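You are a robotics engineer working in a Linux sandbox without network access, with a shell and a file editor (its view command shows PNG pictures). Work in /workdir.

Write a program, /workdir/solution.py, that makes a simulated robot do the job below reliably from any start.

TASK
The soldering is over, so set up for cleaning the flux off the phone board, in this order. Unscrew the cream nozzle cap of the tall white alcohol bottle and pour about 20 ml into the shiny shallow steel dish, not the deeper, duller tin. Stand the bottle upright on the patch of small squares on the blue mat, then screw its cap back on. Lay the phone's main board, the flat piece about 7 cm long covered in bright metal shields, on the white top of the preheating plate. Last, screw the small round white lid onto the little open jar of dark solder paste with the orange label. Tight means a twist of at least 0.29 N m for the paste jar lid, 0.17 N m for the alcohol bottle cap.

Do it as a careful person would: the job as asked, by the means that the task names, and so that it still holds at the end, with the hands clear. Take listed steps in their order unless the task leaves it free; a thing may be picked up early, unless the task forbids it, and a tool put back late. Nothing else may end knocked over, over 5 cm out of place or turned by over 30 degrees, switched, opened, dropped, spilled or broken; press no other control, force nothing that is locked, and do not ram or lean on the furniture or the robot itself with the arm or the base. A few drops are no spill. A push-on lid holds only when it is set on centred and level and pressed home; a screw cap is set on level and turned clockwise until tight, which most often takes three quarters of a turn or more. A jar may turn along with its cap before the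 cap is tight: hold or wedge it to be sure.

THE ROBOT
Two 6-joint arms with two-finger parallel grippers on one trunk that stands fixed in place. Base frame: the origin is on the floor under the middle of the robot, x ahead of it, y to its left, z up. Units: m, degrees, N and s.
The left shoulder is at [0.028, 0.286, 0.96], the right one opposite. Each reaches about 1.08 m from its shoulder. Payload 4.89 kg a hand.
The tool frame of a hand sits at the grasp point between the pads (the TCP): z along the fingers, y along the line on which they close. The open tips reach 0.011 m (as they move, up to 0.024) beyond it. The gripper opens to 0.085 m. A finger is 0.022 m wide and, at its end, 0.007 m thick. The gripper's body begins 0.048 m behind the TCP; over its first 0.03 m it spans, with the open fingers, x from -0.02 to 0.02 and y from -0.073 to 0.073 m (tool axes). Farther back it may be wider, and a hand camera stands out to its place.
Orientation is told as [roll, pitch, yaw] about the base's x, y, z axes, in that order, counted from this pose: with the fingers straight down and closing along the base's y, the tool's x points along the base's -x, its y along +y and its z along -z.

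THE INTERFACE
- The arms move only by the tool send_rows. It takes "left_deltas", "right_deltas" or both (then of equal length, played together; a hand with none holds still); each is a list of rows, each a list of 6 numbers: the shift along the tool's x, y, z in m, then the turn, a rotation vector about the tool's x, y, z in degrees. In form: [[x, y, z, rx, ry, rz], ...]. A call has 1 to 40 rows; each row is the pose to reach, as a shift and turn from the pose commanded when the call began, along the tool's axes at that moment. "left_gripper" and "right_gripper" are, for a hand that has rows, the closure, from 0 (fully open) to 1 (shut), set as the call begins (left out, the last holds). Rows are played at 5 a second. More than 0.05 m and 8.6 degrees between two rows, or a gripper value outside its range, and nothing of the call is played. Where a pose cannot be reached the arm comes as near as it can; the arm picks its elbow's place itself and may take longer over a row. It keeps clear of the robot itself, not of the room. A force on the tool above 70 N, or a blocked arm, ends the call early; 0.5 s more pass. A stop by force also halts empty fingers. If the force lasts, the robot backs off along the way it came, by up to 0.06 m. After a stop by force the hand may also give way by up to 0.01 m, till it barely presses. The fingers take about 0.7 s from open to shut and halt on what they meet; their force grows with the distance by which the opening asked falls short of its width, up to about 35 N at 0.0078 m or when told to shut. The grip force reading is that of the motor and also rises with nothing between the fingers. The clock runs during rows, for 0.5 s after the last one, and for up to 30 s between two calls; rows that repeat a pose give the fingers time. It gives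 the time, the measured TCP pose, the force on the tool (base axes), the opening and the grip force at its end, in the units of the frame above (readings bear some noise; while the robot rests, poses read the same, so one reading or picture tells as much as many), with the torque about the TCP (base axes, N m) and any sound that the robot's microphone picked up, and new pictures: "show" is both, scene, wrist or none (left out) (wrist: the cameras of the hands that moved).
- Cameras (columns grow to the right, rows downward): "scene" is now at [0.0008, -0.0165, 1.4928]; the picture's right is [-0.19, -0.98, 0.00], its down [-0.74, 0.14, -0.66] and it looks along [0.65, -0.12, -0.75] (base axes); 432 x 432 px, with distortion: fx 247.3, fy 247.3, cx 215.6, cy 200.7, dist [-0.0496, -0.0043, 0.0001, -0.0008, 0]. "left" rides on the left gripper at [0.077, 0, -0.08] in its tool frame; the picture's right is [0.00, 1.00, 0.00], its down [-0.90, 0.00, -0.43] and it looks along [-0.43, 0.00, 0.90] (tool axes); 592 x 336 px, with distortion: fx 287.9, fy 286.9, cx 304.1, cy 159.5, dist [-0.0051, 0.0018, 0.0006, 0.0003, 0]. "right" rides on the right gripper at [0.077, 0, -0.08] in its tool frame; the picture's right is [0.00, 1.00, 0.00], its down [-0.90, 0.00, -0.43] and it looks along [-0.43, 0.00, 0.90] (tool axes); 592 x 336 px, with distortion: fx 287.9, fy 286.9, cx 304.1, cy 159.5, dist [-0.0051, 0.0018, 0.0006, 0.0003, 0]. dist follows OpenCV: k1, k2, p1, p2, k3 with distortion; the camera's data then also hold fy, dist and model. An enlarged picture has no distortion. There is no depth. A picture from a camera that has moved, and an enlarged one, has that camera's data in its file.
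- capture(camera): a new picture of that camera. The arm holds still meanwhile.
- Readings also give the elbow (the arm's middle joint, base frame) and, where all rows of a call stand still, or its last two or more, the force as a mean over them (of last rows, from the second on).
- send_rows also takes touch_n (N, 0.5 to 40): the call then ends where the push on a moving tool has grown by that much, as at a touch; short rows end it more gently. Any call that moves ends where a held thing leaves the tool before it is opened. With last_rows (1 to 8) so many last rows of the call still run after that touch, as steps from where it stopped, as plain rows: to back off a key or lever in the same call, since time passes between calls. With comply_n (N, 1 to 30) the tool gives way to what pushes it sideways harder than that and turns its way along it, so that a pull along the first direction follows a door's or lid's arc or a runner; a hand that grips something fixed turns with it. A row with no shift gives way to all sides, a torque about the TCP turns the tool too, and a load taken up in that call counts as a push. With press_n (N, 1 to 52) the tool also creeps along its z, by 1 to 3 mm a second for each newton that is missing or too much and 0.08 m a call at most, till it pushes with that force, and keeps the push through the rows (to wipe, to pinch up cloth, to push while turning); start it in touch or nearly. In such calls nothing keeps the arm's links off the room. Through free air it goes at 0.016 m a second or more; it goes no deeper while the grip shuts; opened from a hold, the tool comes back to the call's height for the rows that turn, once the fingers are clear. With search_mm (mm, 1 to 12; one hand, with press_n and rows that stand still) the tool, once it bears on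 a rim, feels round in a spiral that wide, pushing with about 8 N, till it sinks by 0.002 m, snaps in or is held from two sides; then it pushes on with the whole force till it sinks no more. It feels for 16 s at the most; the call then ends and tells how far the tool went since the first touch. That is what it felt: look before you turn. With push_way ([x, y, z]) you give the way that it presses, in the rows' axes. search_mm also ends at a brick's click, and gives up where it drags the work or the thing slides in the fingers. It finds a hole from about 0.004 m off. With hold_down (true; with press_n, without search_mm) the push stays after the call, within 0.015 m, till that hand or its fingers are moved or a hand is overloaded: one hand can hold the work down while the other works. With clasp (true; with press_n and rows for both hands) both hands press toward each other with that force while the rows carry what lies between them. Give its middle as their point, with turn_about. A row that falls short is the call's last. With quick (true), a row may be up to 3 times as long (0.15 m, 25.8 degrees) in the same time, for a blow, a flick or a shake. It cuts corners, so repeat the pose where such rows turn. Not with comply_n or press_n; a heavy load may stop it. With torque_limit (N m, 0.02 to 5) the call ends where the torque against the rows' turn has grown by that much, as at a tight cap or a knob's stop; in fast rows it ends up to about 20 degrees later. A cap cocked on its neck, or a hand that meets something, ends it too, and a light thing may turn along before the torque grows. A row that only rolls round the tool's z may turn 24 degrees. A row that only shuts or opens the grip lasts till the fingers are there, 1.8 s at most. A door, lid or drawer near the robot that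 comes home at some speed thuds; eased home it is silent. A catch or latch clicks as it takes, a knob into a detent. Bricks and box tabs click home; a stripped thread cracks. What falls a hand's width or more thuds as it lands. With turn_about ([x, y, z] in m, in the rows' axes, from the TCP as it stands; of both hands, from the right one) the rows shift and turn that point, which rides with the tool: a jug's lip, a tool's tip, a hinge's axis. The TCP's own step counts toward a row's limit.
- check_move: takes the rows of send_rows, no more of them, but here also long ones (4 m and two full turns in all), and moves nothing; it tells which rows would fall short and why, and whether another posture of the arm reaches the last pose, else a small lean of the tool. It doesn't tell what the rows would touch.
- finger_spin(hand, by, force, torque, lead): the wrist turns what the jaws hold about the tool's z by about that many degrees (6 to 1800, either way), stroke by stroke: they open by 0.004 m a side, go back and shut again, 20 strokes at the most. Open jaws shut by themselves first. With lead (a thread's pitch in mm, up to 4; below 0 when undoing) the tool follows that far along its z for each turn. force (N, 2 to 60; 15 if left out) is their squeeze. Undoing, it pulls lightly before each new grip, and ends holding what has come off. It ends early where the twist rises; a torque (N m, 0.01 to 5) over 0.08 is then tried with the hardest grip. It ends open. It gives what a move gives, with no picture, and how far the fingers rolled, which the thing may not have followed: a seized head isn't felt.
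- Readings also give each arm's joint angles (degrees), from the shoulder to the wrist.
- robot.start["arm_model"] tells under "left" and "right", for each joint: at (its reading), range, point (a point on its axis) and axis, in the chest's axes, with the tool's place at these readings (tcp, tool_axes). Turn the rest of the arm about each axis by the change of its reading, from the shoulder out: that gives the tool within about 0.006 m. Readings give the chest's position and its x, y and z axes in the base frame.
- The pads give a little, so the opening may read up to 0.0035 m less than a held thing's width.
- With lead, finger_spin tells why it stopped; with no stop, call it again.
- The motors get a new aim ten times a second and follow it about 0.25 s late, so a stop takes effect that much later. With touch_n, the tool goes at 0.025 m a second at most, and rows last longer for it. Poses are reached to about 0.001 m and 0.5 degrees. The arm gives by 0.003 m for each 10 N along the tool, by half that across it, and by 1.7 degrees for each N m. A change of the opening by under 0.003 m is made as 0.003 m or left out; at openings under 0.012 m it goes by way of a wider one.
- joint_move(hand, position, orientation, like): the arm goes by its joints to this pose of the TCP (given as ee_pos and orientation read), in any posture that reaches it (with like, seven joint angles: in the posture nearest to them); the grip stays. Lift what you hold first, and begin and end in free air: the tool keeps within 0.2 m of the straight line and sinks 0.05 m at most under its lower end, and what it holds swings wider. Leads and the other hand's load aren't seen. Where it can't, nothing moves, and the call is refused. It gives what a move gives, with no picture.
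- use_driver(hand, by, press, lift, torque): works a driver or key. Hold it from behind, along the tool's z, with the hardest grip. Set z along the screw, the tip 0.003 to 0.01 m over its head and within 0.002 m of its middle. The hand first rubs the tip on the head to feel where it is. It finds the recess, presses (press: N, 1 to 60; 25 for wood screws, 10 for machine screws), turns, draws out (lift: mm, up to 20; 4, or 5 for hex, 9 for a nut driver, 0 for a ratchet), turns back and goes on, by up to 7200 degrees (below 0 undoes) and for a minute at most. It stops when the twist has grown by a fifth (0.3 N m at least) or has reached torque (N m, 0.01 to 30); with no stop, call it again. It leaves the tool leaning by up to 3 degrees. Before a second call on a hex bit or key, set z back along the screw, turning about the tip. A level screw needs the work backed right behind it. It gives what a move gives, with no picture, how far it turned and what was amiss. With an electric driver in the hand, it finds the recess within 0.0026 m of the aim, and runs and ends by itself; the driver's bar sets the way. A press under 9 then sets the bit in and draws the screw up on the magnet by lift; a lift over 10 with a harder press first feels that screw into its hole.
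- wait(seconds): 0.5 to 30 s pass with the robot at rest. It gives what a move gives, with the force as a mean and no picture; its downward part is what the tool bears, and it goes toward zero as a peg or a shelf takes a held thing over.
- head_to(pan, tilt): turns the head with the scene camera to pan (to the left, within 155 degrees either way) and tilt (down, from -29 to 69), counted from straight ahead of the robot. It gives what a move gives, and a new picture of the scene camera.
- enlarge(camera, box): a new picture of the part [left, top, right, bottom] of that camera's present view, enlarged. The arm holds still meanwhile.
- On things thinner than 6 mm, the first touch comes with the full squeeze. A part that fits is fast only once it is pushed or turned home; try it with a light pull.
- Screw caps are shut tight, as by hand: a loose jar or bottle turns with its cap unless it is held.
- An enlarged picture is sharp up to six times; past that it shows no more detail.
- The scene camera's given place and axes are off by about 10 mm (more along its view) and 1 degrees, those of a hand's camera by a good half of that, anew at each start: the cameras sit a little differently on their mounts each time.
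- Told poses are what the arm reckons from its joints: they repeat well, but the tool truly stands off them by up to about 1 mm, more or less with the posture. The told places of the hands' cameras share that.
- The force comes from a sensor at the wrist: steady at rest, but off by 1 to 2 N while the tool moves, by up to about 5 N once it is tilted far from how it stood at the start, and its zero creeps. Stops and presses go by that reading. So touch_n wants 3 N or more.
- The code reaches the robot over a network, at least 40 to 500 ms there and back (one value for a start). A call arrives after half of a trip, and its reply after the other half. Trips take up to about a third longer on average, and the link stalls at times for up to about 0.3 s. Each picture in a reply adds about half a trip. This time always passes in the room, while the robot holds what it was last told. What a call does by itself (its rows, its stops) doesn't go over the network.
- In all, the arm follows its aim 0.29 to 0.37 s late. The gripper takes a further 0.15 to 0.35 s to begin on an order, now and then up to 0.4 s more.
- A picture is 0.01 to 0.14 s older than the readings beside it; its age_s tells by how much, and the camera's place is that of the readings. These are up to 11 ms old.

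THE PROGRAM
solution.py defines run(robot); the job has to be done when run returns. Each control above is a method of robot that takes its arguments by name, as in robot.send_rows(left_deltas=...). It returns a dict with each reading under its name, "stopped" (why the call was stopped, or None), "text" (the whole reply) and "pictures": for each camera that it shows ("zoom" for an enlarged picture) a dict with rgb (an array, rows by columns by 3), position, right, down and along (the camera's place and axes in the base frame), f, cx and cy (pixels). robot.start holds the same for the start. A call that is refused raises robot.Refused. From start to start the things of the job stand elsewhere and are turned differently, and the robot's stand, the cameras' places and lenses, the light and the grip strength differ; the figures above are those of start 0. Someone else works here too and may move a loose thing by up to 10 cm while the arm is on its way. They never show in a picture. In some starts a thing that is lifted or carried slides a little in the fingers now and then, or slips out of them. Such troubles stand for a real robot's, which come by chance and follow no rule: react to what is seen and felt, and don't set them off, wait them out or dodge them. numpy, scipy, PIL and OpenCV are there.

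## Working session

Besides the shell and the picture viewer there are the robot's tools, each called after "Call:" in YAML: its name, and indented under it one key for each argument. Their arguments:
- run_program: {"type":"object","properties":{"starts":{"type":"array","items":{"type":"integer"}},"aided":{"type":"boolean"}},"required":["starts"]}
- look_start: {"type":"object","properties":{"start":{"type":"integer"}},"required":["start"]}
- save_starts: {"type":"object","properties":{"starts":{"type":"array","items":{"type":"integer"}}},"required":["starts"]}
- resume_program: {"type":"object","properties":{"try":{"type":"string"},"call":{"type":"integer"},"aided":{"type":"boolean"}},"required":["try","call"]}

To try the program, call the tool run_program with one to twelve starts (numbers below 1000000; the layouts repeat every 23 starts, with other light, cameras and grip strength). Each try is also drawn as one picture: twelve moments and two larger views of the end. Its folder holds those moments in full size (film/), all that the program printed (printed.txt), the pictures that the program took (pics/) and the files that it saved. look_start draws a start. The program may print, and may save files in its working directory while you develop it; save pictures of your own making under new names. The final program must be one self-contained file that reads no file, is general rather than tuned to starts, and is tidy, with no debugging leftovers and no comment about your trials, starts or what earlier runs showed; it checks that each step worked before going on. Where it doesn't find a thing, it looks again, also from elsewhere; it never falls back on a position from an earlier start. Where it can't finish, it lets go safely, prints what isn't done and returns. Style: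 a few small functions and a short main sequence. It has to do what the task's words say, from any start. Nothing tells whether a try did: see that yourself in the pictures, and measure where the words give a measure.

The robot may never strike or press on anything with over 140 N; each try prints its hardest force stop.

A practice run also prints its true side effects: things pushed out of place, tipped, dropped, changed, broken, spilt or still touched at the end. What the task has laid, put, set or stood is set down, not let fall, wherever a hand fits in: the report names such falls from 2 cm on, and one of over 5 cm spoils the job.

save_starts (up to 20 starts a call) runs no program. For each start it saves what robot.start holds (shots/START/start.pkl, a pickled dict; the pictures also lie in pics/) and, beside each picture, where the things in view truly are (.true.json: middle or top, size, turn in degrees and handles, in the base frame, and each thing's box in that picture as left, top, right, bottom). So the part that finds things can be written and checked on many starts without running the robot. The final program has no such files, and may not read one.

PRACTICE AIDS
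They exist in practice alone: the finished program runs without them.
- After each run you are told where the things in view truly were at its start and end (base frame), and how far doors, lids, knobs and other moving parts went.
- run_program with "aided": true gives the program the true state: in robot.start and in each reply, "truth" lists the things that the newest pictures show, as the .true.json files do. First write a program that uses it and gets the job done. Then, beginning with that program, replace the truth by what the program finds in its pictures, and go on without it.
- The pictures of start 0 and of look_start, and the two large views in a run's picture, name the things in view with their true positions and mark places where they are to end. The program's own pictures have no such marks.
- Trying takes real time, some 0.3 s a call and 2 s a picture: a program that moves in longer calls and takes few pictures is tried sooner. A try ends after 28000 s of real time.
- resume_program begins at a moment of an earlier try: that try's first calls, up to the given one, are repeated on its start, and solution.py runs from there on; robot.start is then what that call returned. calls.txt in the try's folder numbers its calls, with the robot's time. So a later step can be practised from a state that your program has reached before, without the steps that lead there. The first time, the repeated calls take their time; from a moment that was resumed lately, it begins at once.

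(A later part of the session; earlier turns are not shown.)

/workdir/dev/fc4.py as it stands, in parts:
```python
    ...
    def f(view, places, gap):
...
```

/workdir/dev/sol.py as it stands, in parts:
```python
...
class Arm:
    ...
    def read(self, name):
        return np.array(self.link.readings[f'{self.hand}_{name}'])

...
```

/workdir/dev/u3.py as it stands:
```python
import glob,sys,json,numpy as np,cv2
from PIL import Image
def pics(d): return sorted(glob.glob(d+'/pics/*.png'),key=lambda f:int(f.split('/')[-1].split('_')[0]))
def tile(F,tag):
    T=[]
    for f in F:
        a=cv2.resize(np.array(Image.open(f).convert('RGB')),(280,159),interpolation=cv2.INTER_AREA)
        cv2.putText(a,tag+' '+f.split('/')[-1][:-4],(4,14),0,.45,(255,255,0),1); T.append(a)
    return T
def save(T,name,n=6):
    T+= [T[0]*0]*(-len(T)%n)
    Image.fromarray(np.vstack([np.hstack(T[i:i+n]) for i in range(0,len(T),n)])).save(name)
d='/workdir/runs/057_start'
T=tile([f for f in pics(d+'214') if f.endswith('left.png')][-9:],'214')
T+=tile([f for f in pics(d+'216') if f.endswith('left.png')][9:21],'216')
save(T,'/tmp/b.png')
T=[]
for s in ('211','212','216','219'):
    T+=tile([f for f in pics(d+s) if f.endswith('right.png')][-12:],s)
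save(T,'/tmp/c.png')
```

View /tmp/b.png

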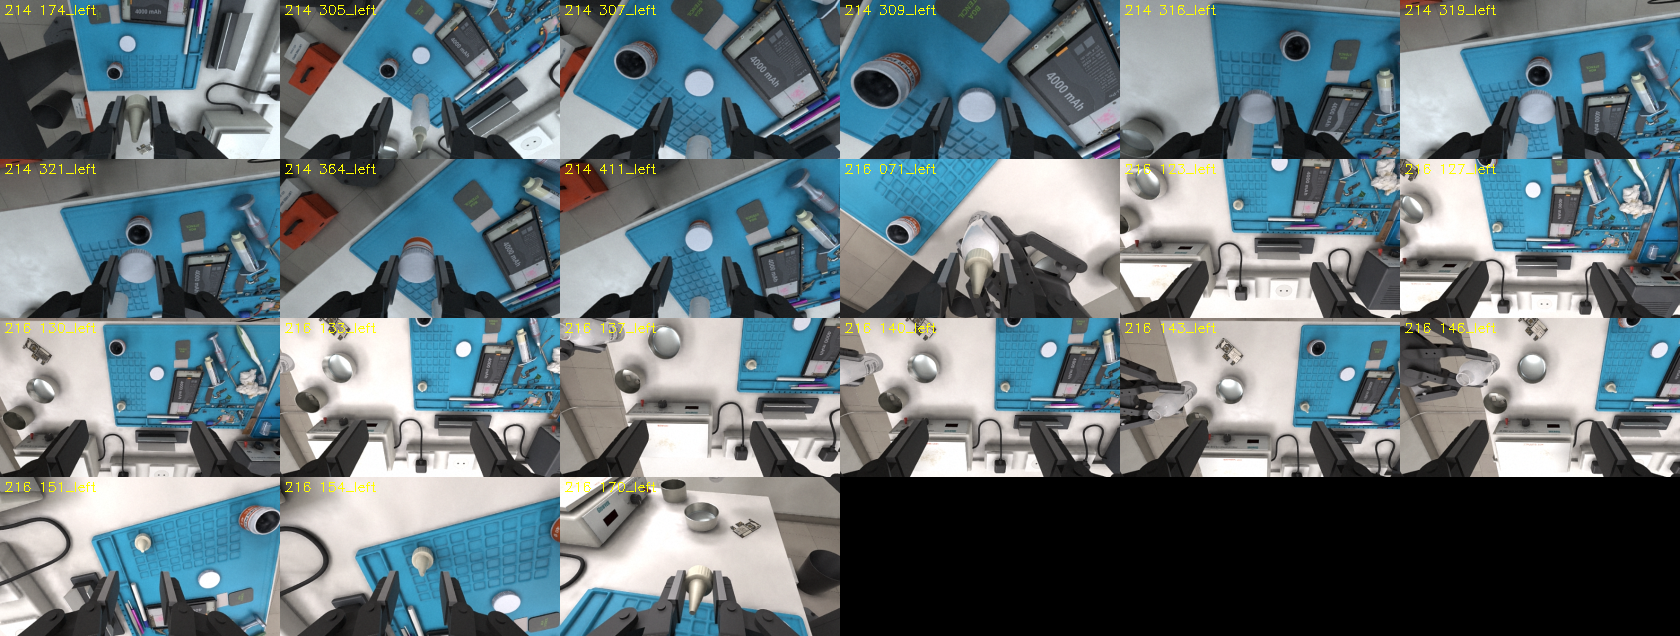

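View /tmp/c.png

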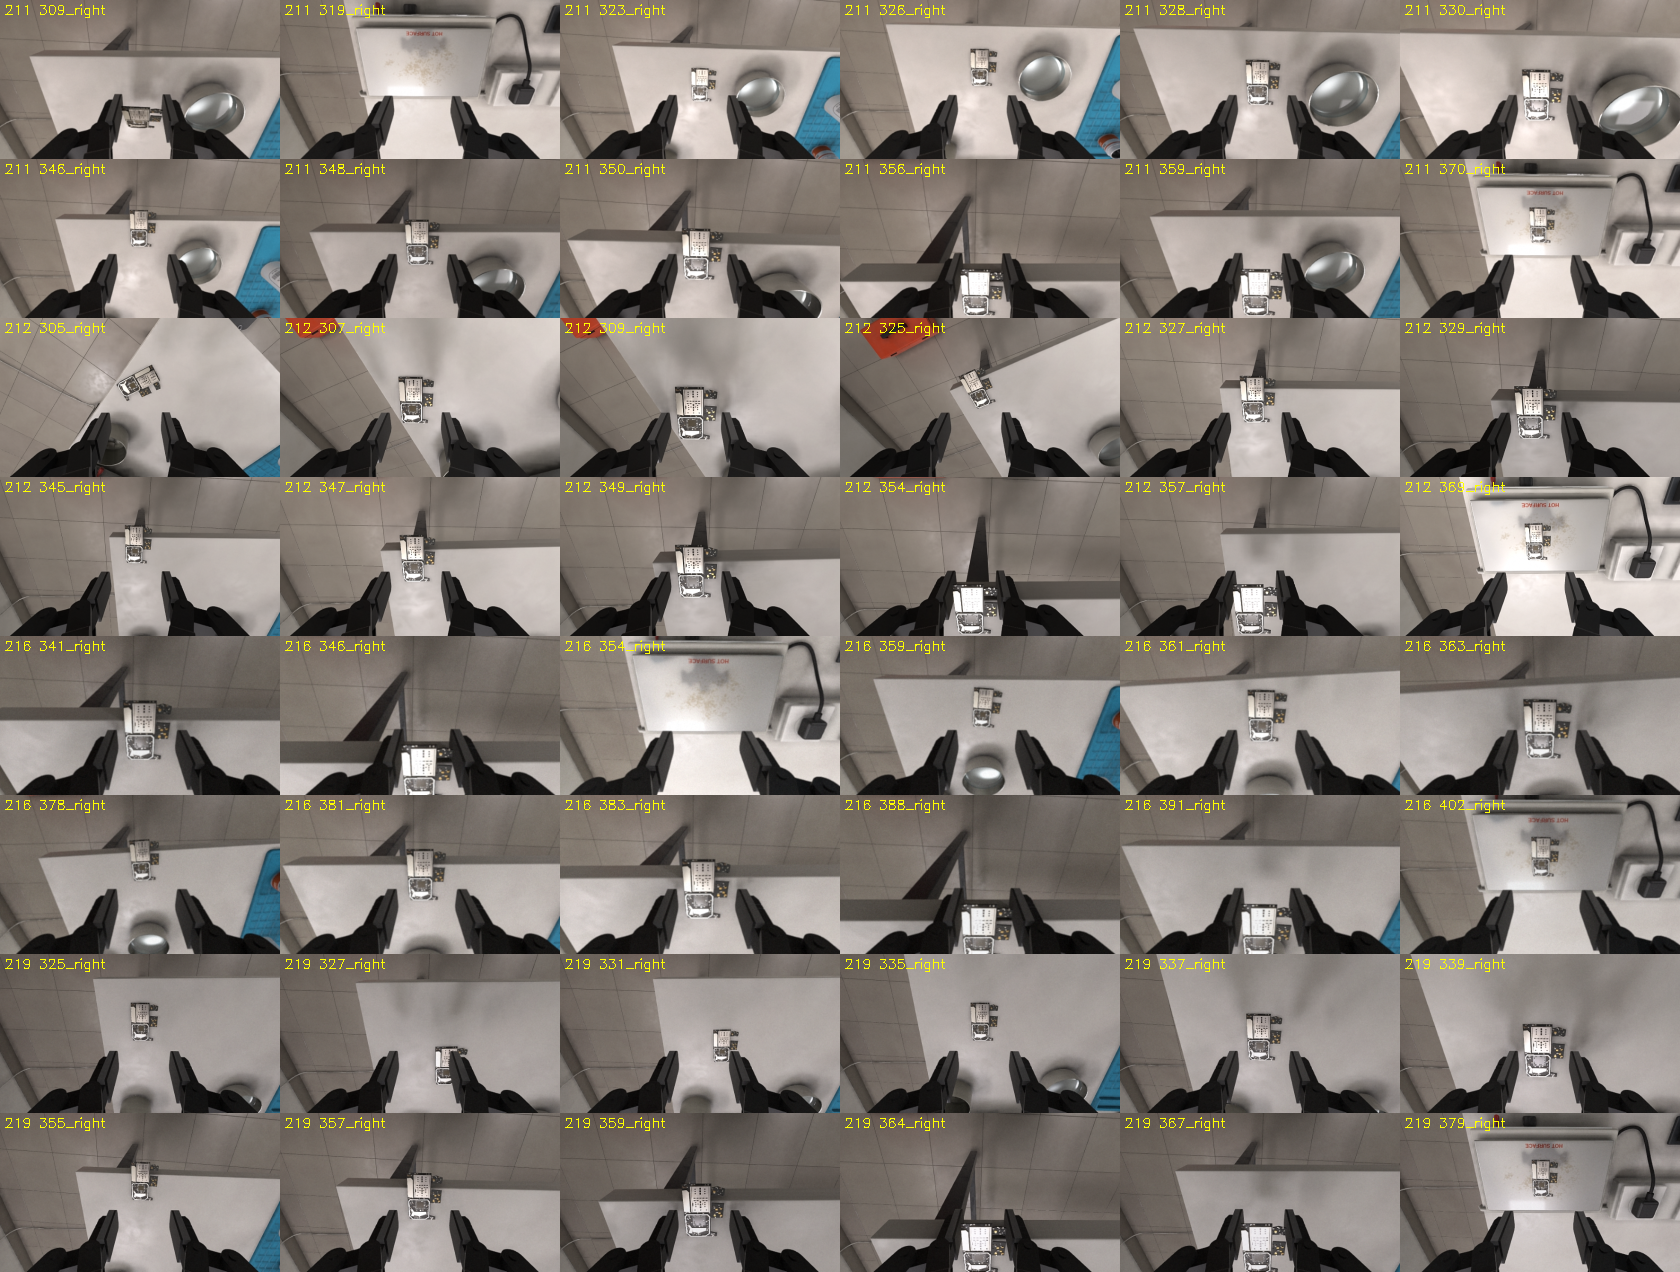

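```bash
cd /workdir/dev; cat > u4.py <<'E'
exec(open('u3.py').read().split("d='/workdir")[0])
d='/workdir/runs/057_start'
T=tile([f for f in pics(d+'208') if f.endswith('right.png')][17:29],'208')
T+=tile([f for f in pics(d+'212') if f.endswith('right.png')][17:29],'212')
T+=tile([f for f in pics(d+'219') if f.endswith('right.png')][19:31],'219')
save(T,'/tmp/c.png')
E
python u4.py
```

```text
(no output)
```

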